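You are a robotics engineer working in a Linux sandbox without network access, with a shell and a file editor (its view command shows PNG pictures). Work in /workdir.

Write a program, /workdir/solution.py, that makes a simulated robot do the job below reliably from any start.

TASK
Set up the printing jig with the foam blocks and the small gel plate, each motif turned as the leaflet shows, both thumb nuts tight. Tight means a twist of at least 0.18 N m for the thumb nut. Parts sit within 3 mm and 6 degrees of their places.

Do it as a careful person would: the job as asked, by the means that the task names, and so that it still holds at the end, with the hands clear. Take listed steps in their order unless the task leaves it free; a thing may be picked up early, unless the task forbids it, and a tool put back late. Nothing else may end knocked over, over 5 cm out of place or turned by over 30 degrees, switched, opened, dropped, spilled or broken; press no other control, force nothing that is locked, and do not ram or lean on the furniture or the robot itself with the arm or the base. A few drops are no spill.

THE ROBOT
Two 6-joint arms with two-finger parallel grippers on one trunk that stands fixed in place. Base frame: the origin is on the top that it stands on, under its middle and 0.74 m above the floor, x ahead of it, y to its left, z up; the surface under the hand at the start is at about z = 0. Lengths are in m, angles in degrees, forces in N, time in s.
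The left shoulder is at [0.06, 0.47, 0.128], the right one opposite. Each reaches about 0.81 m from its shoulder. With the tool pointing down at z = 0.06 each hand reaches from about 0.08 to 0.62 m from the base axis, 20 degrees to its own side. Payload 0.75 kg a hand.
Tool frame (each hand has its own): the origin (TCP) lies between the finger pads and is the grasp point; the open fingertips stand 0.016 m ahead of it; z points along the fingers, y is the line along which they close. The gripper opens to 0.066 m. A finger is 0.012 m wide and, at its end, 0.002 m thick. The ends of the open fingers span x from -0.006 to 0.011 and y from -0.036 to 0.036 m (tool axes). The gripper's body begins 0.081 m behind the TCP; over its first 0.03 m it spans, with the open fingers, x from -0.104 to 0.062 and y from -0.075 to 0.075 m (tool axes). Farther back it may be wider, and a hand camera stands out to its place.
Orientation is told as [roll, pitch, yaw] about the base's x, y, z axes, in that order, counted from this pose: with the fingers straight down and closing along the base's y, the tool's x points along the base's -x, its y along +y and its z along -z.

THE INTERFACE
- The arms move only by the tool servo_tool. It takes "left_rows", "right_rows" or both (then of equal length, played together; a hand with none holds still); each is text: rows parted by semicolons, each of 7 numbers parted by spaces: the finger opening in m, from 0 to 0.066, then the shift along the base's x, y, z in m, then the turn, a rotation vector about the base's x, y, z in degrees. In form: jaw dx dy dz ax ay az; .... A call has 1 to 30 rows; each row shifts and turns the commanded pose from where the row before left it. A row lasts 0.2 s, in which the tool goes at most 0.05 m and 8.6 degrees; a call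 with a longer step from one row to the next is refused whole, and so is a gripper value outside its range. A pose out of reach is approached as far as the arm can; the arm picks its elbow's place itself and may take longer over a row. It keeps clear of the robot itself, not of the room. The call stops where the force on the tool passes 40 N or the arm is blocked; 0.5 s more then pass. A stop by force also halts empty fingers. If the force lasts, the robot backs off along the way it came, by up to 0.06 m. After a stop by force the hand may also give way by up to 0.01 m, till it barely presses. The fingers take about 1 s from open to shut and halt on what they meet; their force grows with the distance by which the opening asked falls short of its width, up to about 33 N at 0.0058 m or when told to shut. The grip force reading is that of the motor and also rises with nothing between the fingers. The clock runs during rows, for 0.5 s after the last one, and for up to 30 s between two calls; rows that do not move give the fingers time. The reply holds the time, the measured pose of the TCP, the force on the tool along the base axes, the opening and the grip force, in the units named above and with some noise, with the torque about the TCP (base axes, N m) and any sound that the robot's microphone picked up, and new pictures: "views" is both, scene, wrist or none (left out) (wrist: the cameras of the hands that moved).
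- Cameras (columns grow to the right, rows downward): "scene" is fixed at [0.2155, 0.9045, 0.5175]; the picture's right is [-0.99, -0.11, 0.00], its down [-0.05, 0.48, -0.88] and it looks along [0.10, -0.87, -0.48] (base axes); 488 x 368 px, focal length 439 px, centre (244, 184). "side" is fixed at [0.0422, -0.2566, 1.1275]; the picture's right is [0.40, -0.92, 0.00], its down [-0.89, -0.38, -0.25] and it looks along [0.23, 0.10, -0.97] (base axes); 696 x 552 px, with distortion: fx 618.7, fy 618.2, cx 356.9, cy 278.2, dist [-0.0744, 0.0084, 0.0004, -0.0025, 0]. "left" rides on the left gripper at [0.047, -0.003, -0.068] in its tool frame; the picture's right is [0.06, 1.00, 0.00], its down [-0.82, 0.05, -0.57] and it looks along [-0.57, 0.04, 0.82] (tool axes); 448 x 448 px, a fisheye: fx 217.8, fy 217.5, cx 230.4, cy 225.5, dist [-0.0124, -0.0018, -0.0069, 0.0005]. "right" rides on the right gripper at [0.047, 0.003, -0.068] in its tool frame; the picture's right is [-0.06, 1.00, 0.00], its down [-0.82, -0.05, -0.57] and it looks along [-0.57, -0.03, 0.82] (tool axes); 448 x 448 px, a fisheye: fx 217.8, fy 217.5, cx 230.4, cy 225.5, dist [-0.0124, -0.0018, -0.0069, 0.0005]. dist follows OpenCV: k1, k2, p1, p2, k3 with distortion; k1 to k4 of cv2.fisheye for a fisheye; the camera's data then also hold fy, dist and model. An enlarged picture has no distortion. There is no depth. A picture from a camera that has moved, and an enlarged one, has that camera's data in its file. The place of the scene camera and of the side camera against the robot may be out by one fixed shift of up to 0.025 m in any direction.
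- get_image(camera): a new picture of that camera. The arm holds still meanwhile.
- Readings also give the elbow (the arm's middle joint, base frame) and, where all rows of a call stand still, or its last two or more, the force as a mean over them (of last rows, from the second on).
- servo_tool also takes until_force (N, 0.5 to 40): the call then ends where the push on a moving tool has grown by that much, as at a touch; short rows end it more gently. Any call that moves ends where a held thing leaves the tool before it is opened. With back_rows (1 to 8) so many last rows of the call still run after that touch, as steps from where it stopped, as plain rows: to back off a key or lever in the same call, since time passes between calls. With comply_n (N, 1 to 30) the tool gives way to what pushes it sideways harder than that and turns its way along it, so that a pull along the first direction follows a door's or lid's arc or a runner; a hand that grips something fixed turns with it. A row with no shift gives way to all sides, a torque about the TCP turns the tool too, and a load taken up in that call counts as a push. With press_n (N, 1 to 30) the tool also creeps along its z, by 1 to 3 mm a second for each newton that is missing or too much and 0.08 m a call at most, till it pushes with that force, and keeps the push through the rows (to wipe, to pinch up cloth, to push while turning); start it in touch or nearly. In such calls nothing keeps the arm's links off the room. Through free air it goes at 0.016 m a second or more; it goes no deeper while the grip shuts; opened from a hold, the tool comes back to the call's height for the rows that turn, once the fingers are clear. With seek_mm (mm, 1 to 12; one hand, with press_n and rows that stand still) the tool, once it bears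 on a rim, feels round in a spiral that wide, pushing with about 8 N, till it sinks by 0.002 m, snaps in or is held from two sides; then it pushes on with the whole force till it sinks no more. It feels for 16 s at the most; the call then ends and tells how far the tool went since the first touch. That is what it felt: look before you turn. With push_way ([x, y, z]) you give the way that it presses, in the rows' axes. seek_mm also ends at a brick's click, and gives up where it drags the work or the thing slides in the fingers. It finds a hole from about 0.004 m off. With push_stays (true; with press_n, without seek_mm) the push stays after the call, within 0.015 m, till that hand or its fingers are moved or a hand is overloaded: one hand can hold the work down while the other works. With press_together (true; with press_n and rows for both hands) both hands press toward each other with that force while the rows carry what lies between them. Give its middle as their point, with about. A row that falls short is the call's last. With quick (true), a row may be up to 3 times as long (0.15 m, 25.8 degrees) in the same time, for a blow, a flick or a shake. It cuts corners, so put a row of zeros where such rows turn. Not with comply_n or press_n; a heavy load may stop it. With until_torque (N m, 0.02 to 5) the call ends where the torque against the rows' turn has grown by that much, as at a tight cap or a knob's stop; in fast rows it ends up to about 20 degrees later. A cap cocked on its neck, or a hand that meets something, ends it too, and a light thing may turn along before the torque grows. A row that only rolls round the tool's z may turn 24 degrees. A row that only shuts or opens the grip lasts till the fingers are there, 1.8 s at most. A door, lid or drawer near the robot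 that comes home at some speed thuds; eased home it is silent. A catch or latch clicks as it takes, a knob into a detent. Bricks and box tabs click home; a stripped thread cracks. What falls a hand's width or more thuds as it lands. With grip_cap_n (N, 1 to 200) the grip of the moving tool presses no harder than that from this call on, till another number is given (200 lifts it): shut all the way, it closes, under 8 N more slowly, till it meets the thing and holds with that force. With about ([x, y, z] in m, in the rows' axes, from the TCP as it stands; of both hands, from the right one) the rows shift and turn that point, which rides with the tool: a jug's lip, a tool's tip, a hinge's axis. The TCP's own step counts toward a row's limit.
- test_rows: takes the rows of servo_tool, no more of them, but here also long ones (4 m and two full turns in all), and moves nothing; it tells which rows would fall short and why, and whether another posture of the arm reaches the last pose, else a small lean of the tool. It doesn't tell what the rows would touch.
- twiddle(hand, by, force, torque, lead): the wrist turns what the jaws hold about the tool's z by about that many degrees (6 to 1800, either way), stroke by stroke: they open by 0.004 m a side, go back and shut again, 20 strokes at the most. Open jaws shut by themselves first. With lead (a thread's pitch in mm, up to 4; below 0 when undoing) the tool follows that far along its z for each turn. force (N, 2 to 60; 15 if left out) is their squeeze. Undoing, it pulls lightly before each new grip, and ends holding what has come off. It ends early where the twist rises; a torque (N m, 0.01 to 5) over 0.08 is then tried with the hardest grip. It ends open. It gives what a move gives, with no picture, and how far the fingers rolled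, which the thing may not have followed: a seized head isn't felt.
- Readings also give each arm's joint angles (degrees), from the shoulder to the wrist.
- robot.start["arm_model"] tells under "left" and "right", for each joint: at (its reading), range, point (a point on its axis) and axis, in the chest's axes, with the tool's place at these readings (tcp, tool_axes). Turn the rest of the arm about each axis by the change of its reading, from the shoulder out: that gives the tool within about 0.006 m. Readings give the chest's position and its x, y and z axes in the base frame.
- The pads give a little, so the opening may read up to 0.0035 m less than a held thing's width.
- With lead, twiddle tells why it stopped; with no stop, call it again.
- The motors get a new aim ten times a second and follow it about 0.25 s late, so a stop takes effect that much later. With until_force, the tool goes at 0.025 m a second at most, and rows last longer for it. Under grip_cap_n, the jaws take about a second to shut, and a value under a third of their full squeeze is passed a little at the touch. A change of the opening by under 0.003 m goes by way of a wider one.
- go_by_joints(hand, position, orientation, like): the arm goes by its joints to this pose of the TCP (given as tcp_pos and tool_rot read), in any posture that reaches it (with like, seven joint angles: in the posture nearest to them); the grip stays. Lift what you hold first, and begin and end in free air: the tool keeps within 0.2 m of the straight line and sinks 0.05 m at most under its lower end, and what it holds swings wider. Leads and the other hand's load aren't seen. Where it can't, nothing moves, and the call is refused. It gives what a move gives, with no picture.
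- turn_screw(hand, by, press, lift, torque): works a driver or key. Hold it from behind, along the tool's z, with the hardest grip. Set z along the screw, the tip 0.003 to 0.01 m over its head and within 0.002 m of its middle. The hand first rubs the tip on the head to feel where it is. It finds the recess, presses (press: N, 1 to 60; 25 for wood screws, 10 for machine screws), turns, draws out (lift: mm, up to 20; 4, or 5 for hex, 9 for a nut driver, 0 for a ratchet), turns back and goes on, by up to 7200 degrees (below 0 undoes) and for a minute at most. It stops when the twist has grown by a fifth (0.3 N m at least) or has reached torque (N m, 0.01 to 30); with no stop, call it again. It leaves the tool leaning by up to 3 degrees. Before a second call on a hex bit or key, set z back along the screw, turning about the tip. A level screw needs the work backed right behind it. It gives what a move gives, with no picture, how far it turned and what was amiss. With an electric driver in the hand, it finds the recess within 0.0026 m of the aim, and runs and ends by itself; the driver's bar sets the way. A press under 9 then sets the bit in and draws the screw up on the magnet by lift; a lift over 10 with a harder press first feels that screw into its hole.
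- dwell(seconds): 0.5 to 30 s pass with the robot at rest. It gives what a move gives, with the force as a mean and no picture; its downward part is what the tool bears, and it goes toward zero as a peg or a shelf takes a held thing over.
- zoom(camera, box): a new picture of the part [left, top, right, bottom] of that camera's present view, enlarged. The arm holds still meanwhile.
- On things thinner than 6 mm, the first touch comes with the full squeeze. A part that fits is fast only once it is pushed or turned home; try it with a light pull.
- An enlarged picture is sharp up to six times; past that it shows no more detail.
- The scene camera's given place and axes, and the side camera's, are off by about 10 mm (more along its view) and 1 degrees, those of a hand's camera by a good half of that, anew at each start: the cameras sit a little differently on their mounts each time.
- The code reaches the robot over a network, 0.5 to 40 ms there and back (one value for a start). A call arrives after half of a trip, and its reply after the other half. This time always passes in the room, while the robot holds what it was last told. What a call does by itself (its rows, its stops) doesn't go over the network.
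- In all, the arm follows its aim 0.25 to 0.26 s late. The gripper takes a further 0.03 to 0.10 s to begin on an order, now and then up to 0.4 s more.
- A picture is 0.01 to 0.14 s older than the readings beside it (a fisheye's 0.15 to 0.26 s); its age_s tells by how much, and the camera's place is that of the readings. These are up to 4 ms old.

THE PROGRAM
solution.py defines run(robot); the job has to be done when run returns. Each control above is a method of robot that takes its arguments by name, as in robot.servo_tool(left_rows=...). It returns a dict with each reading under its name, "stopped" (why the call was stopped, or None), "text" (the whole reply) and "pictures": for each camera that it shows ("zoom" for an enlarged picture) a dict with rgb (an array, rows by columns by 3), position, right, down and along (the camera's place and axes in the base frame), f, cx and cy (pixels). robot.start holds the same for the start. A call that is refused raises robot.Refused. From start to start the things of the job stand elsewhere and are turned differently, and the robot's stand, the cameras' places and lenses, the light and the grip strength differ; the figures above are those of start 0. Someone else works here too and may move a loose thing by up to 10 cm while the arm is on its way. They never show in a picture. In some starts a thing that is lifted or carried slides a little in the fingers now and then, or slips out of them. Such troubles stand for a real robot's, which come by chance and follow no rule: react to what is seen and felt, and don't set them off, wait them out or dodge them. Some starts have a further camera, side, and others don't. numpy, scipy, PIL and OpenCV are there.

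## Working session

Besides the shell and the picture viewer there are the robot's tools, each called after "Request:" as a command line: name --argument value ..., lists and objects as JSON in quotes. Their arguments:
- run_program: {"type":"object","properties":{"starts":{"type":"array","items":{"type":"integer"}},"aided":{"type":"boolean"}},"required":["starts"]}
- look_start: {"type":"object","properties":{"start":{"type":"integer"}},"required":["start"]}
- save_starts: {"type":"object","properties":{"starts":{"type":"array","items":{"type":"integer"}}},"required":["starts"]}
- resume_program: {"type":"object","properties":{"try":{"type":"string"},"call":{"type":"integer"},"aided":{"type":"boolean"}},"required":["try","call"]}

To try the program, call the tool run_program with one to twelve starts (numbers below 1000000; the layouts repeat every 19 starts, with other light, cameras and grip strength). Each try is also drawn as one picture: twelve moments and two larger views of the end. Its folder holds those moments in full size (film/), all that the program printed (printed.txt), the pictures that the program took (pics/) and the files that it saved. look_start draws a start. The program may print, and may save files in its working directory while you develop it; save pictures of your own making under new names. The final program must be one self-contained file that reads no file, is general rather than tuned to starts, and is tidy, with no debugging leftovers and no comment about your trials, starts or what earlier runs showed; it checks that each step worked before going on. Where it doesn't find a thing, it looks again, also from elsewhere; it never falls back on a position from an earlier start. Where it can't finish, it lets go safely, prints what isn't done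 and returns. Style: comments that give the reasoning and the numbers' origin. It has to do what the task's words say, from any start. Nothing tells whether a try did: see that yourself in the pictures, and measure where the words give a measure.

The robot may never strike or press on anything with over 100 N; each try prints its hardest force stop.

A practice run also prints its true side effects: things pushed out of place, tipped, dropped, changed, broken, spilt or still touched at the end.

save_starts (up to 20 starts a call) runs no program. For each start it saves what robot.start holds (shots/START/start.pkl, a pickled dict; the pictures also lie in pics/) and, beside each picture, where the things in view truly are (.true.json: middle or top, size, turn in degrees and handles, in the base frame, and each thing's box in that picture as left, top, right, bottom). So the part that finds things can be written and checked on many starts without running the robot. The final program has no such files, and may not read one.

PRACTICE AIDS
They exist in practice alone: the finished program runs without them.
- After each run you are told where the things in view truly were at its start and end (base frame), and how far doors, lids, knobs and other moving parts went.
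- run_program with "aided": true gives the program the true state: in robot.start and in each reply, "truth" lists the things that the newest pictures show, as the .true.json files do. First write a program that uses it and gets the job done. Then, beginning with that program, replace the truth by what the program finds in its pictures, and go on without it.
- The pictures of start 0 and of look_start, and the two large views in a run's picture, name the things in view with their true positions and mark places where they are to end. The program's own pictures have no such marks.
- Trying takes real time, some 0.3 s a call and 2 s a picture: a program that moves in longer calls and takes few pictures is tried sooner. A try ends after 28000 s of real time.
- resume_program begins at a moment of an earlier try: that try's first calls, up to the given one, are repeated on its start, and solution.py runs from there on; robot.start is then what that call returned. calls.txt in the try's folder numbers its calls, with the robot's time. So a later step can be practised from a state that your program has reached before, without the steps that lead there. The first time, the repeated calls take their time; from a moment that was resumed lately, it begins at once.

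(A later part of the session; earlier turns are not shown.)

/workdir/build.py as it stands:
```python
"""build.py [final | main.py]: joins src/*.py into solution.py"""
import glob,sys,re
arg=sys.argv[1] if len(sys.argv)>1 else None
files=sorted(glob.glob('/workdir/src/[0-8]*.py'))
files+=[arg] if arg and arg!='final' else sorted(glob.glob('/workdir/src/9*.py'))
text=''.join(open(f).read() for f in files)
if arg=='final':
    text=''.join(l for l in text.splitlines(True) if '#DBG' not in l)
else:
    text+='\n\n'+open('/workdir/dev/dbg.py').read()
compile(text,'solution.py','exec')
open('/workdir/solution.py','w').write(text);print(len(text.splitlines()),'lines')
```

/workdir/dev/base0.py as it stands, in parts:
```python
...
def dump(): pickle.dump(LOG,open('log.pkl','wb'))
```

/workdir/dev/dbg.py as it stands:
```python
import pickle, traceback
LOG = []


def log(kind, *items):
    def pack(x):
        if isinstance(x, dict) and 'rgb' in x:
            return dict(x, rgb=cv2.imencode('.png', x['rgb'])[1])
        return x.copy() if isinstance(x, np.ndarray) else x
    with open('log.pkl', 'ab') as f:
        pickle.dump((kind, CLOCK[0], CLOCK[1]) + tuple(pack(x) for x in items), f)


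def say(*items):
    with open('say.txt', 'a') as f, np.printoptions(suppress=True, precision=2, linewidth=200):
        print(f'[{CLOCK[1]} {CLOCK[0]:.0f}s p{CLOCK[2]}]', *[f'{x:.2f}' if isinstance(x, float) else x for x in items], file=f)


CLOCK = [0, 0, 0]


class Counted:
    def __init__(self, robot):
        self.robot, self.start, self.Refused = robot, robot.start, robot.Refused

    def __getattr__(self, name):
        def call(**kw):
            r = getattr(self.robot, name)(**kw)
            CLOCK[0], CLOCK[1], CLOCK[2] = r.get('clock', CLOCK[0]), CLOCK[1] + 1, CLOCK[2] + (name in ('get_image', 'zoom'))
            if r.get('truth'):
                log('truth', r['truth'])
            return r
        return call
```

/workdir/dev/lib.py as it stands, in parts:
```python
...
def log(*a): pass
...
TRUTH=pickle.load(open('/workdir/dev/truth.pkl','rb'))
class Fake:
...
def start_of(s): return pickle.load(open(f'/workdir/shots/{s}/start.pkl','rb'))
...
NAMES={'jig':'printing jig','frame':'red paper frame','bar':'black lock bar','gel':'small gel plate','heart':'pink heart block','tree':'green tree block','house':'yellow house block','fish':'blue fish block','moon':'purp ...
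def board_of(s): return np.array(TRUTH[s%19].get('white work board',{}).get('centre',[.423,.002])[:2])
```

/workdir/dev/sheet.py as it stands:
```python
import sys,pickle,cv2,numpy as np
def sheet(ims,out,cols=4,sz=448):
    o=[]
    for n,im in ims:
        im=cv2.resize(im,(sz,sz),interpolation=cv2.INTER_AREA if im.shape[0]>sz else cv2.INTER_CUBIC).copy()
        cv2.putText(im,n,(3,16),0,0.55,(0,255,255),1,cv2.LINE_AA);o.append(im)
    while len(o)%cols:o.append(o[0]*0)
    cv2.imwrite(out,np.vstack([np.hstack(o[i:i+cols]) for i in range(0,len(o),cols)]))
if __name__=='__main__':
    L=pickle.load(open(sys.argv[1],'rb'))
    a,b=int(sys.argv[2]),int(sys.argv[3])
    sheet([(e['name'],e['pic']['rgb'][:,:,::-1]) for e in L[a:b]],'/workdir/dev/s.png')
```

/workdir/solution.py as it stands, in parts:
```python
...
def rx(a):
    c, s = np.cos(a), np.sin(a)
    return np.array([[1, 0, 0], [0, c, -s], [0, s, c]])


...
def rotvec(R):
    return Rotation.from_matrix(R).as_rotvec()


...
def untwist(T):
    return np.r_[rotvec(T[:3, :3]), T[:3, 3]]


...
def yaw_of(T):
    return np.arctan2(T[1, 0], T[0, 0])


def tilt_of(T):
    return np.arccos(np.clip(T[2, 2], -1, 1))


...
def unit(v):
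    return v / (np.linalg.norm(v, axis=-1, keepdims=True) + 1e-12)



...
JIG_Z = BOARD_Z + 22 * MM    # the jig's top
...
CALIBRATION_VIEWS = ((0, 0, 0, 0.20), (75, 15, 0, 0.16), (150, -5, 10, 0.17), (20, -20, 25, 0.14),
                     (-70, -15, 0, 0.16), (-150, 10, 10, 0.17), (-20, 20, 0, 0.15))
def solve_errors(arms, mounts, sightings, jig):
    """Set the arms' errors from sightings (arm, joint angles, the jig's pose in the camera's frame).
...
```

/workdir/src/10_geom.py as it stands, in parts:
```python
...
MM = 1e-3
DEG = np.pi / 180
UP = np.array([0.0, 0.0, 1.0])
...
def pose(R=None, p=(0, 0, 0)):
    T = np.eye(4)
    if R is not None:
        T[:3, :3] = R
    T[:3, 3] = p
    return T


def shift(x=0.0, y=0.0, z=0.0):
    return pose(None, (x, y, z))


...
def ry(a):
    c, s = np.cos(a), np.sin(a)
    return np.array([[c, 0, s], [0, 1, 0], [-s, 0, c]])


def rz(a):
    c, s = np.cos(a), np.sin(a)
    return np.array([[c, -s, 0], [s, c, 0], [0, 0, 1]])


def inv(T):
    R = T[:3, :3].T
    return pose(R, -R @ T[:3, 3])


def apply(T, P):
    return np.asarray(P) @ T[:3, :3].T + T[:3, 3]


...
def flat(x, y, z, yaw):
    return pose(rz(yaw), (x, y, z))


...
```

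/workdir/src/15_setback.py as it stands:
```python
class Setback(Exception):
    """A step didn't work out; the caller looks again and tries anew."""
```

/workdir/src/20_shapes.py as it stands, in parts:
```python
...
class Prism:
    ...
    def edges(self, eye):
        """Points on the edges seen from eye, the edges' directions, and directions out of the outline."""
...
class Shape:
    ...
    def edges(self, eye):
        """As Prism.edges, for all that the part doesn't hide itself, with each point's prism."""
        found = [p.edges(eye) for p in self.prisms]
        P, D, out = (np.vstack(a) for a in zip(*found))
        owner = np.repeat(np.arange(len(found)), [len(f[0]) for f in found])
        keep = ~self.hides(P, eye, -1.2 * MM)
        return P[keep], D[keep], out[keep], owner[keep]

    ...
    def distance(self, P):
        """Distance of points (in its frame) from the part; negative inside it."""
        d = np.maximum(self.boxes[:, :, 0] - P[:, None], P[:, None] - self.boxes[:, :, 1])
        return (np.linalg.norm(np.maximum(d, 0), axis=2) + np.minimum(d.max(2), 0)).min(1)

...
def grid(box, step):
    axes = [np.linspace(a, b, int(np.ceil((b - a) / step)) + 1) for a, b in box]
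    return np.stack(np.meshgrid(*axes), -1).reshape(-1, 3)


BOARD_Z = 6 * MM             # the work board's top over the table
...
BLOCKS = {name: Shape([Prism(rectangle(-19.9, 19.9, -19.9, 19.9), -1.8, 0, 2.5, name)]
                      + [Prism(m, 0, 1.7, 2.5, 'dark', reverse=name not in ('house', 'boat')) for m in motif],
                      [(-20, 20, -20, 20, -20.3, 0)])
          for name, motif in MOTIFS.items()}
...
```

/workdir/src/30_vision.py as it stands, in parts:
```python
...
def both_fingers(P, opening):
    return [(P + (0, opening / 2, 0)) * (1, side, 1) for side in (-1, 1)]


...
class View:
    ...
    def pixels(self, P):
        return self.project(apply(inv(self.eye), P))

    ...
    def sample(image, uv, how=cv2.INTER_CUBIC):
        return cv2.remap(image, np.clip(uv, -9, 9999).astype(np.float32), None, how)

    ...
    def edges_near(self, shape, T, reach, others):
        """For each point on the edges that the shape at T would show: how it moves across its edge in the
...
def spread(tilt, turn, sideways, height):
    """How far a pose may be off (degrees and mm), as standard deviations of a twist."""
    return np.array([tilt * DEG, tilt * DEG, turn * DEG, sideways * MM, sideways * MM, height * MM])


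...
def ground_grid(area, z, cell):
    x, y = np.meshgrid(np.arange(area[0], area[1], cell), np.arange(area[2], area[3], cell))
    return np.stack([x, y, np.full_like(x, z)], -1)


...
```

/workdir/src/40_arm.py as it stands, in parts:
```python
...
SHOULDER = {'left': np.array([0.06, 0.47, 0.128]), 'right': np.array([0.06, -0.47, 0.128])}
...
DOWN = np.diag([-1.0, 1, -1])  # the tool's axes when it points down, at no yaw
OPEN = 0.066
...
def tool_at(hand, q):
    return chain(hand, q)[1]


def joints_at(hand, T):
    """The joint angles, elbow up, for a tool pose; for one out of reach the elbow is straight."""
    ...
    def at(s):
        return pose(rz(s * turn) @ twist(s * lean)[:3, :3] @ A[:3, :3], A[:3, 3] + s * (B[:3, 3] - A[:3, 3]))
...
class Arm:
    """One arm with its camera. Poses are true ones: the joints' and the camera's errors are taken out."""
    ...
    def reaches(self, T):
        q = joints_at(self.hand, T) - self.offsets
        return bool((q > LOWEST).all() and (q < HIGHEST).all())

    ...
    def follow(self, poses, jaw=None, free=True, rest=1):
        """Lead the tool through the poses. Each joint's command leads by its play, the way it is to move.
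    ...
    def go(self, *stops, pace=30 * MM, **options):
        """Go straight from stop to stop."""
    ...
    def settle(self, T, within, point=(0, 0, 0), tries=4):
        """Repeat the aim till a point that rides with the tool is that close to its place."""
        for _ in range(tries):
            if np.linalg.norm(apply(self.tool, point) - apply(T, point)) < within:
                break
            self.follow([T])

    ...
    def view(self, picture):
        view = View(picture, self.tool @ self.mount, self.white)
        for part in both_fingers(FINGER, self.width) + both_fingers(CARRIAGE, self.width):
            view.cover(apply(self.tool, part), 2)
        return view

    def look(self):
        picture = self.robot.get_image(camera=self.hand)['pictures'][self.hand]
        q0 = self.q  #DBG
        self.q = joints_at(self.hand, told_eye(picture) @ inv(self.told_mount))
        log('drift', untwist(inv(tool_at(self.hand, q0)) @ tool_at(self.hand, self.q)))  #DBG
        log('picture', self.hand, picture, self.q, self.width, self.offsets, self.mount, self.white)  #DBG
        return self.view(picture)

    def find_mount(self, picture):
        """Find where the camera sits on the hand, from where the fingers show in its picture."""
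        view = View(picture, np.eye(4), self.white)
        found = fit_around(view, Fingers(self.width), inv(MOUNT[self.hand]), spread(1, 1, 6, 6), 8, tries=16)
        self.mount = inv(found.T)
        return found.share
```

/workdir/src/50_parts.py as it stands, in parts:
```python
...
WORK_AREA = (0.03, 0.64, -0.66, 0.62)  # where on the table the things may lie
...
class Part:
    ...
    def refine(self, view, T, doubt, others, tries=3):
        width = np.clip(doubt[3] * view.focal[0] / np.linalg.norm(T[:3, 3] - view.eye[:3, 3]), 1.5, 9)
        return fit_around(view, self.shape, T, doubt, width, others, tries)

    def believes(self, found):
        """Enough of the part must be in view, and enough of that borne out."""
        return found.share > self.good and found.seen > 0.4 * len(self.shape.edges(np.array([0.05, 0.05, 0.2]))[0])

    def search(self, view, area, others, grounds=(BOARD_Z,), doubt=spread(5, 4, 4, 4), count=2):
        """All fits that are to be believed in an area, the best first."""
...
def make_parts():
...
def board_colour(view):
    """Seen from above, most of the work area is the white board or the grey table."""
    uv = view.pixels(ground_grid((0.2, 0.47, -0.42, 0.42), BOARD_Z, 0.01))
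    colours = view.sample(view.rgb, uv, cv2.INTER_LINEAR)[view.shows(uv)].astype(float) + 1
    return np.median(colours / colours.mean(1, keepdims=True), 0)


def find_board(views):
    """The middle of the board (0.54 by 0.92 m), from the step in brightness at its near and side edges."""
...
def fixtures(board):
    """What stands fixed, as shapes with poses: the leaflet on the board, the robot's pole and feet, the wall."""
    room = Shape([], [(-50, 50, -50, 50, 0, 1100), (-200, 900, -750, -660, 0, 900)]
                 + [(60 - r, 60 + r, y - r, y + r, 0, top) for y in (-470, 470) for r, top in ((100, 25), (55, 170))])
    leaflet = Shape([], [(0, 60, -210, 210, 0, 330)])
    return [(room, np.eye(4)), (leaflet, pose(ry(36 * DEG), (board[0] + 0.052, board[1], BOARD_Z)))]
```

```bash
cd /workdir && cat > src/60_scene.py <<'E'


# ---------------------------------------------------------------- the scene

TIP = np.array([3.5, 0, 15]) * MM  # the middle of the fingers' ends, in the tool frame


def finger_points():
    """Points over the lower part of a finger. It is 2 mm thick at its end and flares outward by 24 degrees."""
    return np.array([(x, y, 15 - up) for up in (0, 4, 8, 14, 22, 32, 45)
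                     for x in np.linspace(-2 - 0.37 * up, 9.5 + 0.2 * up, 4) for y in (0.1 * up, 2.2 + 0.44 * up)]) * MM


FINGER_POINTS = finger_points()
# The fingers' carriages, the camera, the gripper's body and the wrist, each with 6 mm to spare.
HAND_POINTS = np.vstack([grid(np.array(box) * MM + (-6 * MM, 6 * MM), 30 * MM) for box in (
    ((-26, 25), (-60, 60), (-75, -41)), ((30, 72), (-22, 22), (-90, -60)),
    ((-104, 62), (-75, 75), (-111, -81)), ((-40, 40), (-40, 40), (-240, -130)))])


class Scene:
    """What is known of where things are."""

    def __init__(self):
        self.parts = make_parts()
        self.jig = self.parts['jig']
        self.fitted = []  # the parts that sit in the jig
        self.set_board((0.42, 0.0))

    def set_board(self, middle):
        self.board, self.fixed = np.array(middle), fixtures(middle)

    def others(self, *but):
        return self.fixed + [(p.shape, p.T) for p in self.parts.values() if p.T is not None and p not in but]

    def ground(self, P):
        return BOARD_Z * (np.abs(P[..., :2] - self.board) < (0.27, 0.46)).all(-1)

    def room(self, P, *but):
        """How far the points stay from the table and from everything on it."""
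        least = (P[:, 2] - self.ground(P)).min()
        for shape, T in self.others(*but):
            local = apply(inv(T), P)
            near = ((local > shape.low - least) & (local < shape.high + least)).all(1)
            if near.any():
                least = min(least, shape.distance(local[near]).min())
        return least

    def hand_room(self, T, opening, *but):
        return self.room(apply(T, np.vstack(both_fingers(FINGER_POINTS, opening) + [HAND_POINTS])), *but)

    def put(self, part, T):
        """Note a part's pose; what sits in the jig goes along with it."""
        if part is self.jig and part.T is not None:
            for other in self.fitted:
                other.T = T @ inv(part.T) @ other.T
        part.T = T

    def shown(self, view, part):
        """The share of a part that the picture should show where the part is thought to be."""
        P = part.shape.edges((inv(part.T) @ view.eye)[:3, 3])[0]
        return len(view.edges_near(part.shape, part.T, 1, self.others(part))[0]) / len(P)

    def locate(self, view, part, doubt=spread(4, 3, 3, 3)):
        """Find a part where it was, or as far off as somebody may have moved it. Tells whether it is found."""
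        others = self.others(part)
        found = part.refine(view, part.T, doubt, others)
        if not (part.believes(found) and found.share > part.good + 0.12):
            x, y = part.T[:2, 3]
            found = max(filter(part.believes, [found] + part.search(view, (x - .13, x + .13, y - .13, y + .13), others)),
                        key=lambda f: f.share, default=None)
        log('locate', part.name, part.T, found and (found.T, found.seen, found.share))  #DBG
        if found:
            self.put(part, found.T)
        return found is not None

    def review(self, view, part):
        """Make sure that nothing else has come to lie near a part, or has gone from there."""
        x, y = part.T[:2, 3]
        for other in self.parts.values():
            if other is part or other in self.fitted:
                continue
            if other.T is not None and np.linalg.norm(other.T[:2, 3] - (x, y)) < part.size + other.size + 0.03:
                if self.shown(view, other) > 0.5:
                    self.locate(view, other)
            elif other.T is None or np.linalg.norm(other.T[:2, 3] - (x, y)) < part.size + other.size + 0.14:
                if other.T is None or not other.believes(other.refine(view, other.T, spread(4, 3, 3, 3),
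                                                                      self.others(other), 1)):
                    r = part.size + other.size + 0.02
                    for found in other.search(view, (x - r, x + r, y - r, y + r), self.others(other), count=1):
                        say('review found', other.name, found.T[:3, 3], found.share)  #DBG
                        self.put(other, found.T)
E
cat > src/65_plan.py <<'E'


# ---------------------------------------------------------------- choosing grasps

class Handling:
    """How a part is gripped: at a point of its top (mm), with the fingers' ends one of depths below it, across its
    width, with the hand turned by one of turns (at 0 the fingers close along the part's y)."""

    def __init__(self, width, depths, turns, point=(0, 0, 0), force=18):
        self.width, self.depths, self.turns, self.force = width * MM, depths, turns, force
        self.point = np.array(point) * MM


# A seated block stands 11 mm out of its pocket. Beside a neighbour it is held by its top 6 mm and let drop that far.
HANDLING = {name: Handling(40, (13, 9.5, 6), (0, 90, 180, 270)) for name in BLOCKS}
HANDLING['bar'] = Handling(16, (13, 6), (90, 270))
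HANDLING['gel'] = Handling(56, (9, 5), (90, 270))
HANDLING['frame'] = Handling(14, (14,), (0, 180), (0, 70, 18), force=33)
HANDLING['nut'] = HANDLING['other nut'] = Handling(25, (7,), range(0, 360, 30))

HOVER = 32 * MM  # how far over a grasp the hand stops to look


def raised(T, height):
    return shift(z=height) @ T


class Grasp:
    """The tool's pose G in a part's frame. The hand may pitch about the line along which the fingers close."""

    def __init__(self, arm, handling, turn, pitch, depth):
        R = rz(turn * DEG) @ DOWN @ ry(pitch * DEG)
        sunk = (depth - 4 * abs(np.sin(pitch * DEG))) * MM  # pitched, one corner of each finger goes deeper
        self.arm, self.G, self.width = arm, pose(R, handling.point - sunk * UP - R @ TIP), handling.width
        self.cost = 0.12 * abs(pitch) + 0.5 * (handling.depths[0] - depth)
        self.label = (arm.hand, turn, pitch, depth)  #DBG

    def strain(self, T):
        """The cost of working at this pose of the part, which grows as the arm stretches; inf if out of reach."""
        tool = T @ self.G
        if not (self.arm.reaches(tool) and self.arm.reaches(raised(tool, HOVER + 5 * MM))):
            return np.inf
        q = joints_at(self.arm.hand, raised(tool, HOVER)) / DEG
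        return 0.15 * max(0, 45 - q[2]) + 0.2 * max(0, abs(q[5]) - 155)

    def taking(self, scene, part, T):
        """The cost of gripping the part at T, and the opening to come with."""
        cost = self.strain(T)
        for gap in (7, 4.5, 2.5) if cost < np.inf else ():
            opening = min(self.width + 2 * gap * MM, OPEN)
            room = min(scene.hand_room(raised(T @ self.G, h), opening, part) for h in (0, 8 * MM, 20 * MM))
            if room > 1.5 * MM:
                return cost + (7 - gap) + max(0, 4 - room / MM), opening
        return np.inf, None

    def leaving(self, scene, part, T):
        """The cost of leaving the part at T, and the height from which it must be let drop."""
        cost = self.strain(T)
        for drop in np.arange(0, 7.6, 1.5) * MM if cost < np.inf else ():
            if scene.hand_room(raised(T @ self.G, drop), self.width + 4 * MM, part) > 0.5 * MM:
                return cost + drop / MM, drop
        return np.inf, None


def all_grasps(arms, part):
    handling = HANDLING[part.name]
    return [Grasp(arm, handling, turn, pitch, depth) for arm in arms for turn in handling.turns
            for pitch in (0, -10, 10, -20, 20, -30, 30) for depth in handling.depths]


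def alike(part, T):
    """The poses in which the part looks as it does at T."""
    return [T @ pose(rz(turn)) for turn in np.arange(0, 2 * np.pi - 0.01, part.period or 30 * DEG)]


def free_spots(scene, part, near):
    """Level poses with room all round, where both arms reach; those closest to near come first."""
    spots = []
    points = part.shape.points()
    for x, y in ground_grid((0.1, 0.5, -0.25, 0.3), 0, 0.02)[..., :2].reshape(-1, 2):
        for yaw in np.arange(0, part.period or 1, 45 * DEG):
            P = apply(flat(x, y, 0, yaw), points * (1.2, 1.2, 1))
            ground = scene.ground(P)
            if ground.min() == ground.max():  # not across the board's edge
                spots.append(flat(x, y, ground[0] - part.shape.low[2], yaw))
    spots.sort(key=lambda T: np.linalg.norm(T[:2, 3] - near))
    lowest = points[points[:, 2] < part.shape.low[2] + MM]
    return (T for T in spots if scene.room_beside(apply(T, lowest), part) > 18 * MM)


def plan(scene, arms, part, goal):
    """The grasp and the pose to bring the part to: the goal if one grasp does, else a spot to change hands at."""
    grasps = all_grasps(arms, part)
    taking = {g: g.cost + g.taking(scene, part, part.T)[0] for g in grasps}
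    endings = [(g.leaving(scene, part, T)[0], g, T) for g in grasps for T in alike(part, goal)]
    cost, grasp, T = min(((taking[g] + cost, g, T) for cost, g, T in endings), key=lambda e: e[0])
    if cost < np.inf:
        say('plan', part.name, grasp.label, cost)  #DBG
        return grasp, T, True
    firsts = sorted((g for g in grasps if taking[g] < np.inf), key=taking.get)
    seconds = sorted({g: g.cost + cost for cost, g, _ in endings if cost < np.inf}.items(), key=lambda e: e[1])
    options = []
    for spot in free_spots(scene, part, goal[:2, 3]) if firsts and seconds else ():
        first = min(firsts, key=lambda g: taking[g] + g.strain(spot))
        second, cost = min(seconds, key=lambda e: e[1] + e[0].strain(spot))
        cost += taking[first] + first.leaving(scene, part, spot)[0] + second.taking(scene, part, spot)[0]
        if cost < np.inf:
            options.append((cost, first, spot))
            if len(options) == 40:
                break
    if not options:
        raise Setback(f'no grasp brings the {part.name} to its place')
    cost, grasp, spot = min(options, key=lambda e: e[0])
    say('plan relay', part.name, grasp.label, cost, spot[:3, 3] / MM)  #DBG
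    return grasp, spot, False
E
python3 - <<'E'
p='/workdir/src/60_scene.py';s=open(p).read()
s=s.replace('''    def room(self, P, *but):
        """How far the points stay from the table and from everything on it."""
        least = (P[:, 2] - self.ground(P)).min()
        for shape, T in self.others(*but):
            local = apply(inv(T), P)
            near = ((local > shape.low - least) & (local < shape.high + least)).all(1)
            if near.any():
                least = min(least, shape.distance(local[near]).min())
        return least
''','''    def room_beside(self, P, *but):
        """How far, up to 25 mm, the points stay from everything on the table."""
        least = 25 * MM
        for shape, T in self.others(*but):
            local = apply(inv(T), P)
            near = ((local > shape.low - 25 * MM) & (local < shape.high + 25 * MM)).all(1)
            if near.any():
                least = min(least, shape.distance(local[near]).min())
        return least

    def room(self, P, *but):
        return min((P[:, 2] - self.ground(P)).min(), self.room_beside(P, *but))
''')
open(p,'w').write(s)
E
cat > dev/t6.py <<'E'
exec(open('/workdir/dev/lib.py').read())
def say(*a): pass
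def true_scene(s):
    sc=Scene();sc.set_board(board_of(s))
    for n,p in sc.parts.items():
        t=TRUTH[s]['nuts'][n!='nut'] if 'nut' in n else TRUTH[s][NAMES[n]]
        z={'jig':.003,'frame':-.006,'gel':.005,'bar':.0103,'nut':.008,'other nut':.008}.get(n,.0093)
        p.T=flat(*t['centre'][:2],t['centre'][2]+z,t['yaw']*DEG)
    return sc
SEATS={'tree':(-18.4,29.2,11.3),'heart':(-58.5,29.2,11.3),'fish':(-18.4,-10.9,11.3),'house':(-58.5,-10.9,11.3),'boat':(-18.4,-51,11.3),'moon':(-58.5,-51,11.3),'bar':(-86.6,-11,11.5),'gel':(58.5,-11,7),'frame':(0,0,7)}
if __name__=='__main__':
  for s in range(19):
    sc=true_scene(s);S=start_of(s);arms=[Arm(Fake(S),h) for h in('left','right')];o='';t=time.time()
    for n,xyz in SEATS.items():
        p=sc.parts[n];goal=sc.jig.T@shift(*np.array(xyz)*MM)
        try:
            for k in range(3):
                g,T,final=plan(sc,arms,p,goal);o+=f"{g.label[0][0]}{g.label[2]}/{g.label[3]:.0f}"+(' ' if final else f'>({T[0,3]:.2f},{T[1,3]:.2f})>');p.T=T
                if final: break
        except Setback as e: o+=f'FAIL{n} ';p.T=goal
    print(s,o,f'{time.time()-t:.0f}s')
E
python3 dev/t6.py
```

```text
0 r10/10 l30/6 l-20/10 r-20/6 l-10/10 l10/6 l30/6 l-10/5 r0/14  4s
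1 l0/10 l0/10 l0/10 l0/6 l0/10 l0/6 l0/6 l10/5 r10/14  5s
2 l-20/10 l-30/6 l-10/10 l10/6 l0/10 l0/6 l20/6 l0/5 r0/14  4s
3 l-10/10 l0/10 l20/10 l10/6 l30/6 l20/6 l0/6 l0/9>(0.24,0.09)>r-10/5 r20/14  5s
4 l0/10 l20/13>(0.38,-0.07)>r0/10 r0/10 l10/6 l10/10 l20/6 l30/6 l0/5 r0/14  8s
5 r0/10 l0/10 l10/10 l0/6 l0/10 l0/6 l0/6 l0/9>(0.16,-0.07)>r0/5 r0/14  6s
6 l10/10 l0/10 r0/10 l0/6 l0/10 l0/6 l0/6 l0/9>(0.16,-0.07)>r0/5 r0/14  6s
7 l-10/10 l0/10 l0/10 l0/6 l0/10 l0/6 l0/6 l0/9>(0.16,-0.07)>r0/5 r0/14  6s
8 l-10/10 l-20/10 l20/10 l-20/6 r0/10 l30/6 l0/13>(0.16,-0.07)>r0/6 l0/5 r0/14  5s
9 l0/10 l0/10 l0/10 l0/6 l10/10 l-10/6 FAILbar l10/5 r0/14  5s
10 l10/10 l0/10 l10/10 l0/6 l0/10 l0/6 l0/6 l0/9>(0.16,-0.07)>r0/5 r0/14  7s
11 l0/10 l0/10 l-10/10 l-10/6 r0/10 l-20/6 l0/6 l-20/5 r0/14  5s
12 l0/10 l0/10 l0/10 l0/6 l0/10 l0/6 l0/6 l0/5 r10/14  5s
13 l0/10 l0/10 l0/10 l0/6 l10/10 l0/6 l0/6 l10/5 r-10/14  5s
14 l0/10 l0/10 l0/10 l0/6 l0/10 l0/6 l0/6 l0/9>(0.24,-0.05)>r0/5 r-30/14  6s
15 l0/10 l0/10 l0/10 l0/6 l0/10 l0/6 l0/6 l10/5 r10/14  5s
16 l10/10 l0/10 r0/10 l0/6 l0/10 l0/6 l0/6 l0/9>(0.16,-0.07)>r0/5 r0/14  6s
17 r0/10 l0/10 l0/10 l0/6 l0/10 l0/6 l0/6 l0/5 r0/14  5s
18 l10/10 l0/10 l10/10 l0/6 r20/10 l0/6 l0/6 l0/9>(0.16,-0.07)>r0/5 r0/14  7s
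```

```bash
cd /workdir && python3 - <<'E'
p='src/50_parts.py';s=open(p).read()
s=s.replace("[(-50, 50, -50, 50, 0, 1100), (-200","[(-50, 50, -50, 50, 0, 70), (-25, 25, -25, 25, 0, 1100), (-200")
open(p,'w').write(s)
E
cat > src/70_moves.py <<'E'


# ---------------------------------------------------------------- looking, carrying, gripping

PARK = {'left': pose(DOWN, (0.28, 0.47, 0.2)), 'right': pose(DOWN, (0.28, -0.47, 0.2))}
# Points that each arm surveys; together they cover the work area. The later ones serve a second search.
SURVEY = {'left': ((0.42, 0.06), (0.44, 0.35), (0.22, 0.36), (0.18, 0.08), (0.33, 0.2), (0.35, 0.52), (0.35, -0.08)),
          'right': ((0.43, -0.17), (0.44, -0.45), (0.24, -0.46), (0.18, -0.2), (0.35, -0.32), (0.12, -0.05))}


class Worker:
    """The two arms at the table. One works at a time, while the other waits out of the way."""

    def __init__(self, robot):
        self.robot, self.scene = robot, Scene()
        self.arms = [Arm(robot, hand) for hand in ('left', 'right')]
        self.busy = list(self.arms)
        self.held = None  # the part in the working hand, and its pose in the tool's frame

    def use(self, arm):
        for other in self.busy:
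            if other is not arm:
                self.travel(other, PARK[other.hand], OPEN)
        self.busy = [arm] if arm else []

    def room_on(self, arm, poses):
        """The least room that the hand and its load have along a way."""
        if self.held:
            part, grip = self.held
            load = apply(grip, part.shape.points(20 * MM))
            return min(min(self.scene.hand_room(T, arm.jaw, part), self.scene.room(apply(T, load), part)) for T in poses)
        return min(self.scene.hand_room(T, OPEN) for T in poses)

    def travel(self, arm, goal, jaw=None):
        """Go up, across and down to a pose, no higher than needed: what slips out should not fall far."""
        start = arm.tool
        inward = unit((SHOULDER[arm.hand] - goal[:3, 3]) * (1, 1, 0))
        low = min(start[2, 3], goal[2, 3])
        best = (-np.inf, None)
        for height in np.array([0, 15, 30, 45, 60, 80, 110, 150]) * MM + low:
            A, B = (raised(T, max(0, height - T[2, 3])) for T in (start, goal))
            # Far out, the hand may have no reach to turn in; then it turns nearer to the shoulder.
            for detour in (None, 0.1, 0.2):
                stops = [A, B]
                if detour:
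                    via = B[:3, 3] + detour * inward
                    via[2] = max(A[2, 3], B[2, 3])
                    stops[1:1] = [pose(A[:3, :3], via), pose(B[:3, :3], via)]
                ways = [arm.way(P, Q) for P, Q in zip([start] + stops, stops + [goal])]
                if None not in ways:
                    room = self.room_on(arm, [A] + sum(ways[1:-1], []))
                    best = max(best, (room, stops), key=lambda b: b[0])
                    break
            if best[0] > 10 * MM:
                break
        if best[0] < 3 * MM:
            raise Setback(f'the {arm.hand} arm has no clear way to {np.round(goal[:3, 3], 3)}')
        if not arm.go(*best[1], goal, jaw=jaw, pace=(30 if self.held else 42) * MM):
            raise Setback(f'the {arm.hand} arm met something on its way')

    def look_at(self, arm, point, distance, roll=0, lean=0, tilt=0):
        self.use(arm)
        vantage = arm.vantage(np.array(point), distance, roll, lean, tilt)
        if vantage is None:
            raise Setback(f'the {arm.hand} camera cannot get over {np.round(point, 2)}')
        self.travel(arm, vantage, OPEN)
        return arm.look()

    def calibrate(self):
        """Measure each camera's place, its white and its arm's joint errors; this also finds the jig."""
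        jig, sightings, views = self.scene.jig, [], []
        for arm in self.arms:
            picture = self.robot.start['pictures'][arm.hand]
            arm.white = board_colour(arm.view(picture))
            if arm.find_mount(picture) < 0.7:  # something dark was behind the fingers
                self.look_at(arm, (0.35, 0.2 * np.sign(SHOULDER[arm.hand][1]), 0), 0.2)
                arm.find_mount(arm.picture)
        mounts = {arm: arm.mount for arm in self.arms}
        for arm in self.arms:
            good = 0
            for roll, lean, tilt, distance in CALIBRATION_VIEWS * 2:
                aim = (0.3, -0.04, JIG_Z) if jig.T is None else jig.T[:3, 3]
                try:
                    view = self.look_at(arm, aim, distance, roll, lean, tilt)
                except Setback:
                    continue
                found = jig.search(view, WORK_AREA, [], doubt=spread(4, 4, 12, 8))
                if found:
                    sightings.append((arm, arm.q, inv(view.eye) @ found[0].T))
                    jig.T, misfits = solve_errors(self.arms, mounts, sightings, found[0].T)
                    good = sum(s[0] is arm and misfit < 3 for s, misfit in zip(sightings, misfits))
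                    views.append((arm, arm.q, view))
                if good == len(CALIBRATION_VIEWS):
                    break
            if good < 4:
                raise Setback('the jig is not to be found')
            say('calibrated', arm.hand, misfits, arm.offsets / DEG, jig.T[:3, 3] / MM, yaw_of(jig.T) / DEG)  #DBG
            for x, y in SURVEY[arm.hand][:4]:
                view = self.look_at(arm, (x, y, 0.02), 0.21)
                views.append((arm, arm.q, view))
        for arm, q, view in views:
            view.eye = tool_at(arm.hand, q + arm.offsets) @ arm.mount
        return [view for _, _, view in views]

    def spot(self, views, part):
        """Take the clearest sighting of a part in these pictures."""
        others = self.scene.others(part)
        found = [(f.share - np.linalg.norm(f.T[:3, 3] - view.eye[:3, 3]), f) for view in views
                 for f in part.search(view, WORK_AREA, others, count=2 if part.period else 5)]
        part.T = max(found, key=lambda f: f[0])[1].T if found else None
        say('spot', part.name, len(found), found and (part.T[:3, 3] / MM, yaw_of(part.T) / DEG, max(found, key=lambda f: f[0])[1].share))  #DBG
        return bool(found)

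    def survey(self):
        views = self.calibrate()
        self.scene.set_board(find_board(views))
        say('board', self.scene.board / MM)  #DBG
        # Coloured parts come first, so that their dark motifs and shadows aren't taken for the dark parts.
        for name in ('frame', *BLOCKS, 'gel', 'bar', 'nut', 'other nut'):
            self.spot([view for i, view in enumerate(views) if i % 11 > 6 or i % 11 == 0], self.scene.parts[name])

    def seek(self, part, near):
        """Search the table for a part, beginning where it was last."""
        part.T = None
        places = [(arm, np.array(xy)) for arm in self.arms for xy in SURVEY[arm.hand]]
        places.sort(key=lambda p: np.linalg.norm(p[1] - near))
        nearest = min(self.arms, key=lambda arm: np.linalg.norm(SHOULDER[arm.hand][:2] - near) - 0.15 * (arm in self.busy))
        for arm, (x, y) in [(nearest, near)] + places:
            try:
                if self.spot([self.look_at(arm, (x, y, 0.02), 0.17, roll=90 * self.searches % 270 - 90)], part):
                    return
            except Setback:
                continue
        self.searches += 1
        raise Setback(f'the {part.name} is not to be found')

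    searches = 1

    def pick(self, part, goal):
        """Grip a part so that it can be brought to its goal, or nearer. Returns the plan."""
        scene = self.scene
        for _ in range(6):
            if part.T is None:
                self.seek(part, goal[:2, 3])
            grasp, target, final = plan(scene, self.arms, part, goal)
            arm, before = grasp.arm, part.T
            self.use(arm)
            self.travel(arm, raised(part.T @ grasp.G, HOVER), OPEN)
            view = arm.look()
            if not scene.locate(view, part):
                self.seek(part, before[:2, 3])
                continue
            part.T = min(alike(part, part.T), key=lambda T: np.linalg.norm(rotvec(T[:3, :3].T @ before[:3, :3])))
            scene.review(view, part)
            opening = grasp.taking(scene, part, part.T)[1]
            moved = untwist(inv(before) @ part.T)
            say('seen', part.name, moved[:3] / DEG, moved[3:] / MM, 'tilt', tilt_of(part.T) / DEG, 'z', part.T[2, 3] / MM, opening)  #DBG
            if opening and np.linalg.norm(moved[3:]) < 15 * MM and np.linalg.norm(moved[:3]) < 20 * DEG:
                break
        else:
            raise Setback(f'the {part.name} does not stay where it is seen')
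        T = part.T @ grasp.G
        arm.go(raised(T, 18 * MM), jaw=opening, pace=10 * MM, rest=2)
        arm.go(T, pace=6 * MM)
        arm.settle(T, 1.2 * MM, TIP, 2)
        miss = untwist(inv(T) @ arm.tool)
        if np.linalg.norm(miss[3:]) < 4 * MM:
            arm.grip(0, grip_cap_n=HANDLING[part.name].force)
        say('grip', miss[3:] / MM, 'width', arm.width / MM)  #DBG
        if not -4.5 * MM < arm.width - grasp.width < 2 * MM:
            self.let_go(arm, opening)
            raise Setback(f'the fingers did not close on the {part.name}')
        self.held = (part, inv(arm.tool) @ part.T)
        return grasp, target, final

    def let_go(self, arm, opening):
        """Open the fingers where the hand stands, and draw it up."""
        arm.follow([arm.tool], free=False, rest=0)  # so that no push is left in the arm when the fingers part
        arm.grip(min(opening, OPEN))
        if self.held:
            part, grip = self.held
            part.T, self.held = arm.tool @ grip, None
        arm.go(next(T for T in (raised(arm.tool, h * MM) for h in (32, 24, 16, 8, 0)) if arm.way(arm.tool, T)),
               pace=12 * MM)

    def check_hold(self, arm, view):
        """See how the part sits in the fingers."""
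        part, grip = self.held
        found = part.refine(view, arm.tool @ grip, spread(5, 2, 2.5, 2.5), (), 8)
        slid = untwist(inv(arm.tool @ grip) @ found.T)  #DBG
        say('hold', part.name, found.seen, found.share, slid[:3] / DEG, slid[3:] / MM, 'tip in part', apply(inv(found.T) @ arm.tool, TIP) / MM, 'w', arm.width / MM)  #DBG
        log('hold', part.name, arm.tool @ grip, (found.T, found.seen, found.share))  #DBG
        if arm.width < HANDLING[part.name].width - 6 * MM:
            self.held = None
            raise Setback(f'the {part.name} slipped out of the fingers')
        part.T, self.held = found.T, (part, inv(arm.tool) @ found.T)
E
cat > src/75_fitting.py <<'E'


# ---------------------------------------------------------------- fitting the parts into the jig

# Each part's place in the jig (mm), in the leaflet's order: blocks row by row from the studs, bar, gel, frame.
SEATS = {'tree': (-18.4, 29.2, 11.3), 'heart': (-58.5, 29.2, 11.3), 'fish': (-18.4, -10.9, 11.3),
         'house': (-58.5, -10.9, 11.3), 'boat': (-18.4, -51, 11.3), 'moon': (-58.5, -51, 11.3),
         'bar': (-86.6, -11, 11.5), 'gel': (58.5, -11, 7), 'frame': (0, 0, 7)}

# The ways in, as (x, y, z in mm from the seat, lean about x and y in degrees). The pockets leave 0.7 mm of play,
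# less than the arm's tremor; so each part comes in with room to spare and is pushed against its neighbours or the
# walls. The arm is soft: a command 3 mm beyond them presses with about 1 N.
FREE_WAY = ((-3, -3, 24, 0, 0), (-3, -3, 5, 0, 0), (3, 3, 5, 0, 0), (3, 3, -1, 0, 0))
LAST_ROW_WAY = ((-3, -3, 24, 0, 0), (-3, -3, 11.5, 0, 0), (-3, 3, 11.5, 0, 0), (-3, 3, 5, 0, 0), (3, 2, 5, 0, 0),
                (3, 2, -1, 0, 0))
WAYS_IN = {'tree': FREE_WAY, 'heart': FREE_WAY, 'fish': FREE_WAY, 'house': FREE_WAY,
           'boat': LAST_ROW_WAY, 'moon': LAST_ROW_WAY,
           'bar': ((-4, 0, 24, 0, 0), (-4, 0, 11.5, 0, 0), (3, 0, 11.5, 0, 0), (3, 0, -1, 0, 0)),
           'gel': ((-3, -3, 20, -2, 4), (-3, -3, 9.5, -2, 4), (4, 4, 9.5, -2, 4), (3, 3, 3, -0.5, 1), (2, 2, -1, 0, 0)),
           'frame': ((0, 0, 21, 0, 0), (0, 0, 12, 0, 0), (0, 0, -1, 0, 0))}


class Job(Worker):
    def seat(self, part):
        return self.scene.jig.T @ shift(*np.array(SEATS[part.name]) * MM)

    def find_jig(self, view):
        if not self.scene.locate(view, self.scene.jig, spread(0.7, 1, 2.5, 1.5)):
            raise Setback('the jig is not where it was')

    def misplacement(self, part):
        """The part's twist from its seat."""
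        return min((untwist(inv(T) @ part.T) for T in alike(part, self.seat(part))), key=lambda x: abs(x[2]))

    def set_down(self, grasp, part, spot):
        arm = grasp.arm
        self.travel(arm, raised(spot, 20 * MM) @ inv(self.held[1]))
        self.check_hold(arm, arm.look())
        arm.go(raised(spot, -1.5 * MM) @ inv(self.held[1]), pace=6 * MM, free=False)
        self.let_go(arm, grasp.width + 12 * MM)
        part.T = spot

    def insert(self, grasp, part, target):
        arm, scene = grasp.arm, self.scene
        turn = inv(self.seat(part)) @ target
        way = [shift(x * MM, y * MM, z * MM) @ pose(rx(a * DEG) @ ry(b * DEG)) @ turn
               for x, y, z, a, b in WAYS_IN[part.name]]
        self.travel(arm, self.seat(part) @ raised(way[0], 4 * MM) @ inv(self.held[1]))
        view = arm.look()
        self.check_hold(arm, view)
        self.find_jig(view)
        seat, in_hand = self.seat(part), inv(self.held[1])
        drop = next(h for h in np.arange(0, 0.05, 0.5 * MM)
                    if scene.hand_room(raised(seat @ turn @ in_hand, h), grasp.width + 4 * MM, part) > 0.5 * MM)
        arm.go(seat @ way[0] @ in_hand, pace=8 * MM)
        for T in way[1:]:
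            T = seat @ raised(T, max(0, drop - T[2, 3]) if drop else 0) @ in_hand
            arm.go(T, pace=4 * MM, free=False)
            e = untwist(inv(seat) @ arm.tool @ self.held[1] @ inv(turn))  #DBG
            say('  at', (inv(seat) @ T @ self.held[1])[:3, 3] / MM, '->', e[3:] / MM, e[:3] / DEG)  #DBG
        self.let_go(arm, grasp.width + 4 * MM)
        view = arm.look()
        self.find_jig(view)
        scene.locate(view, part)
        e = self.misplacement(part)
        say('PLACED', part.name, 'drop', drop / MM, e[3:] / MM, e[:3] / DEG)  #DBG
        return np.linalg.norm(e[3:]) < 2.5 * MM and np.linalg.norm(e[:3]) < 4 * DEG

    def fit_part(self, part):
        for _ in range(4):
            try:
                grasp, target, final = self.pick(part, self.seat(part))
                if not final:
                    self.set_down(grasp, part, target)
                elif self.insert(grasp, part, target):
                    self.scene.fitted.append(part)
                    return
            except Setback as trouble:
                say('SETBACK', trouble)  #DBG
                if self.held:
                    raise
        raise Setback(f'the {part.name} does not go into its place')
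E
python3 - <<'E'
p='/workdir/src/40_arm.py';s=open(p).read()
s=s.replace("picture = self.robot.get_image(camera=self.hand)['pictures'][self.hand]","picture = self.picture = self.robot.get_image(camera=self.hand)['pictures'][self.hand]")
open(p,'w').write(s)
E
cat > dev/main1.py <<'E'


def run(robot):
    job = Job(Counted(robot))
    try:
        job.survey()
        pickle.dump(state_of(job), open('state_survey.pkl', 'wb'))
        for name in SEATS:
            job.fit_part(job.scene.parts[name])
            pickle.dump(state_of(job), open(f'state_{name}.pkl', 'wb'))
        job.use(None)
    except Exception:
        say(traceback.format_exc())
        print(traceback.format_exc()[-300:])
E
cat >> dev/dbg.py <<'E'


def state_of(job):
    keep = ('offsets', 'mount', 'white', 'told_mount', 'command', 'side', 'unsure', 'jaw', 'q', 'width')
    return dict(clock=list(CLOCK), arms=[{k: getattr(a, k) for k in keep} for a in job.arms], board=job.scene.board,
                parts={n: p.T for n, p in job.scene.parts.items()}, fitted=[p.name for p in job.scene.fitted],
                busy=[a.hand for a in job.busy])


def restore(robot, path):
    S = pickle.load(open(path, 'rb'))
    job = Job.__new__(Job)
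    job.robot, job.scene, job.held, job.arms = robot, Scene(), None, []
    for hand, d in zip(('left', 'right'), S['arms']):
        a = Arm.__new__(Arm)
        a.robot, a.hand = robot, hand
        a.__dict__.update(d)
        job.arms.append(a)
    job.busy = [a for a in job.arms if a.hand in S['busy']]
    job.scene.set_board(S['board'])
    for n, T in S['parts'].items():
        job.scene.parts[n].T = T
    job.scene.fitted = [job.scene.parts[n] for n in S['fitted']]
    CLOCK[:] = S['clock']
    return job
E
python3 build.py dev/main1.py && python3 -m pyflakes solution.py 2>&1 | head
```

```text
1388 lines
python3.13: No module named pyflakes
```

Request:
run_program --starts '[1]'

```text
start 1: the program ran to its end; ended at 113 s after 49 calls; force stops 0; side effects: none; picture: runs/012_start1/film.png
truly, at the start (base frame, m): printing jig middle [0.314, 0.002, 0.025], turned -90.0 degrees; pink heart block middle [0.232, 0.377, 0.017], turned 7.0 degrees; green tree block middle [0.436, 0.361, 0.017], turned -131.0 degrees; yellow house block middle [0.397, 0.277, 0.017], turned -166.0 degrees; blue fish block middle [0.161, 0.12, 0.017], turned -59.0 degrees; purple moon block middle [0.391, 0.198, 0.017], turned -91.0 degrees; orange boat block middle [0.304, 0.16, 0.017], turned 177.0 degrees; black lock bar middle [0.157, 0.273, 0.016], turned 50.0 degrees; small gel plate middle [0.266, 0.508, 0.015], turned -161.0 degrees; red paper frame middle [0.289, -0.318, 0.025], turned 171.0 degrees; thumb nut middle [0.173, -0.162, 0.014], turned 127.0 degrees; thumb nut middle [0.285, -0.506, 0.008], turned 9.0 degrees; white work board middle [0.423, 0.002, 0.007], turned -90.0 degrees; leaflet middle [0.572, 0.002, 0.139], turned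 -90.0 degrees
truly, at the end (base frame, m): printing jig middle [0.314, 0.002, 0.025], turned -90.0 degrees; pink heart block middle [0.232, 0.377, 0.017], turned 7.0 degrees; green tree block middle [0.436, 0.361, 0.017], turned -131.0 degrees; yellow house block middle [0.397, 0.277, 0.017], turned -166.0 degrees; blue fish block middle [0.161, 0.12, 0.017], turned -59.0 degrees; purple moon block middle [0.391, 0.198, 0.017], turned -91.0 degrees; orange boat block middle [0.304, 0.16, 0.017], turned 177.0 degrees; black lock bar middle [0.157, 0.273, 0.016], turned 50.0 degrees; small gel plate middle [0.266, 0.508, 0.015], turned -161.0 degrees; red paper frame middle [0.289, -0.318, 0.025], turned 171.0 degrees; thumb nut middle [0.173, -0.162, 0.014], turned 127.0 degrees; thumb nut middle [0.285, -0.506, 0.008], turned 9.0 degrees; folded teal t-shirt middle [0.242, 0.736, 0.03], turned -89.0 degrees; folded teal t-shirt middle [0.248, 0.742, 0.01], turned -91.0 degrees; pink t-shirt middle [0.459, 0.752, 0.033]
y, 0.02), 0.21)
  File "solution.py", line 1102, in look_at
    self.travel(arm, vantage, OPEN)
    ~~~~~~~~~~~^^^^^^^^^^^^^^^^^^^^
  File "solution.py", line 1095, in travel
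    raise Setback(f'the {arm.hand} arm met something on its way')
<run_path>.Setback: the right arm met something on its way
```

```bash
cd /workdir && head -3 runs/012_start1/say.txt; tail -3 runs/012_start1/calls.txt | cut -c1-400; python3 - <<'E'
exec(open('/workdir/dev/lib.py').read())
L=load('012_start1')
for e in [e for e in L if e[0]=='rows'][-3:]: print(e[1],e[3],e[4],e[5][:3,3]/MM,e[6][:3,3]/MM,joints_at(e[3],e[5])/DEG,joints_at(e[3],e[6])/DEG,e[8])
E
```

```text
[17 44s p7] calibrated left [0.75 0.48 1.21 0.65 0.61 0.84 1.19] [-0.    0.06 -0.07 -1.33  0.4   1.4 ] [308.87  -1.33  28.  ] -90.75
[42 102s p18] calibrated right [0.63 0.82 1.35 0.85 0.83 0.77 1.   0.63 0.51 0.86 0.64 0.76 1.5  0.78] [ 0.6   0.1   0.25 -2.78  1.53 -1.52] [310.28  -1.25  27.93] -90.31
[49 113s p21] Traceback (most recent call last):
47 111.1 s servo_tool
48 111.2 s get_image
49 113.4 s servo_tool
108.7 right 12 [ 459.23 -445.71  243.4 ] [ 455.86 -450.68  232.02] [ 2.13  5.48 80.35  2.7  90.53  1.26] [ 2.96  6.99 80.44 -0.33 92.29 -0.13] None
111.1 right 9 [ 260.02 -449.88  234.97] [ 255.85 -459.87  231.4 ] [  2.86 -31.83 117.97   2.9   91.26   1.53] [  2.88 -31.14 118.12   0.08  92.83  -0.27] None
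113.4 right 17 [ 182.35 -174.44  237.29] [ 232.52 -360.98  229.12] [65.72 -9.45 98.87  2.88 87.66  1.26] [ 32.54 -29.09 117.18  -0.25  92.47   7.37] stopped in row 9 (right hand): the arm was blocked (upper arm on something outside); the commanded pose is now the measured one
```

```bash
cd /workdir && ls runs/012_start1/film/ | head -30; python3 - <<'E'
import cv2,glob,numpy as np
f=sorted(glob.glob('runs/012_start1/film/*'));print([cv2.imread(x).shape for x in f[-3:]])
a=cv2.imread('runs/012_start1/film.png');print(a.shape)
E
```

```text
00_0s.png
01_8s.png
02_25s.png
03_31s.png
04_43s.png
05_50s.png
06_64s.png
07_69s.png
08_88s.png
09_93s.png
10_109s.png
11_113s.png
[(400, 640, 3), (400, 640, 3), (400, 640, 3)]
(1000, 1280, 3)
```

View /workdir/runs/012_start1/film.png

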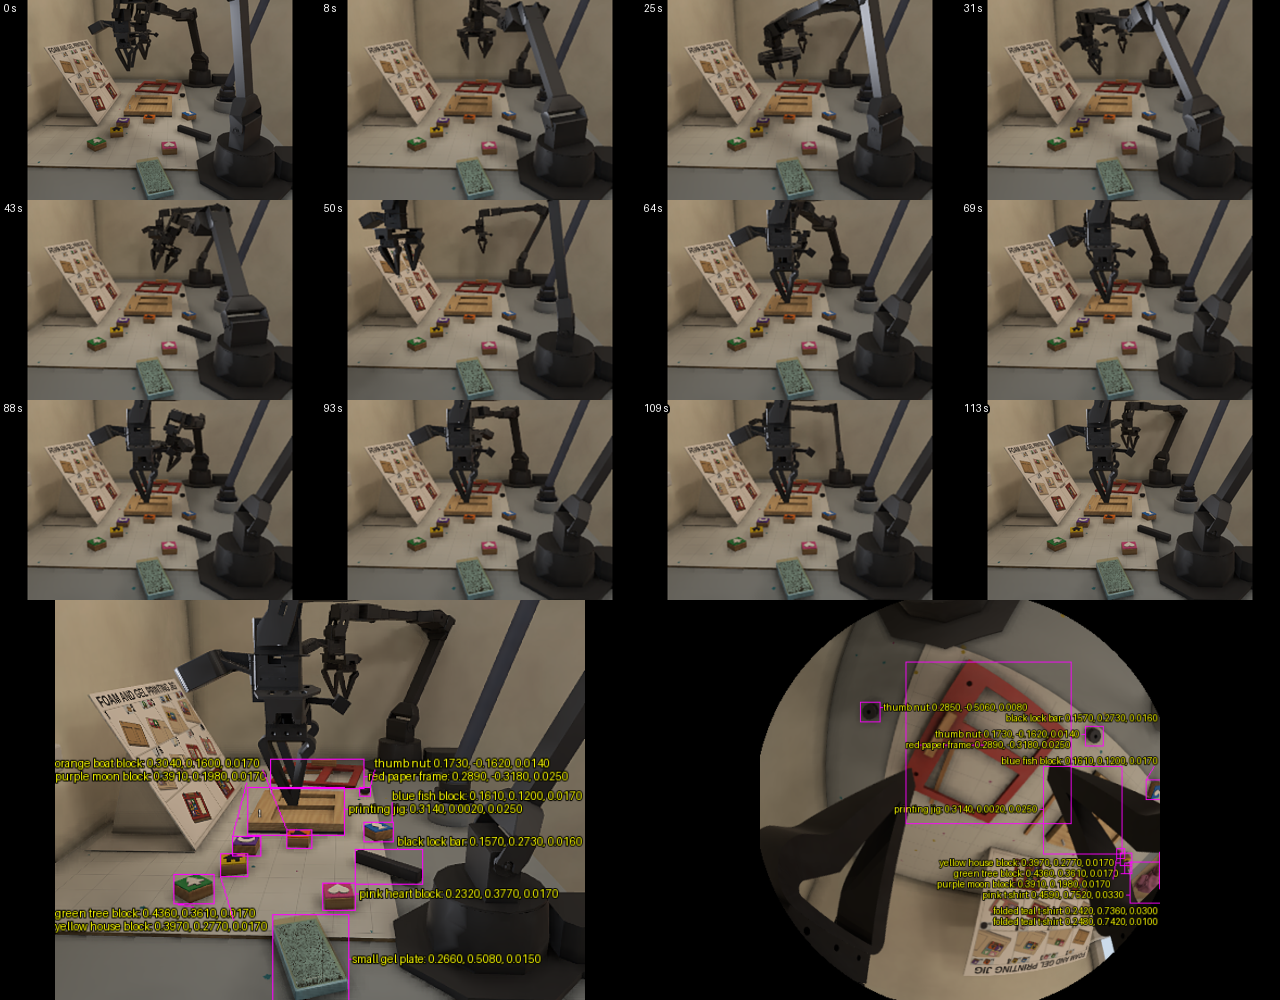

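```bash
cd /workdir && python3 - <<'E'
exec(open('/workdir/dev/lib.py').read())
V=views('011_start12')+views('012_start1');ims=[]
for i in (19,20,42,15):
    v=V[i];g=ground_grid((-0.2,0.8,-0.9,0.1),0,0.002);im=v.sample(v.rgb,v.pixels(g))[::-1,:,::-1].copy()
    for y in(-.5,-.6,-.7): r=int((0.1-y)/.002);im[r,::8]=(0,255,0)
    for x in(0,.5,.7): r=int((x+.2)/.002);im[::8,r]=(0,255,0)
    ims.append((str(i),im))
sheet(ims,'dev/s.png',4,380)
E
```

```text
(no output)
```

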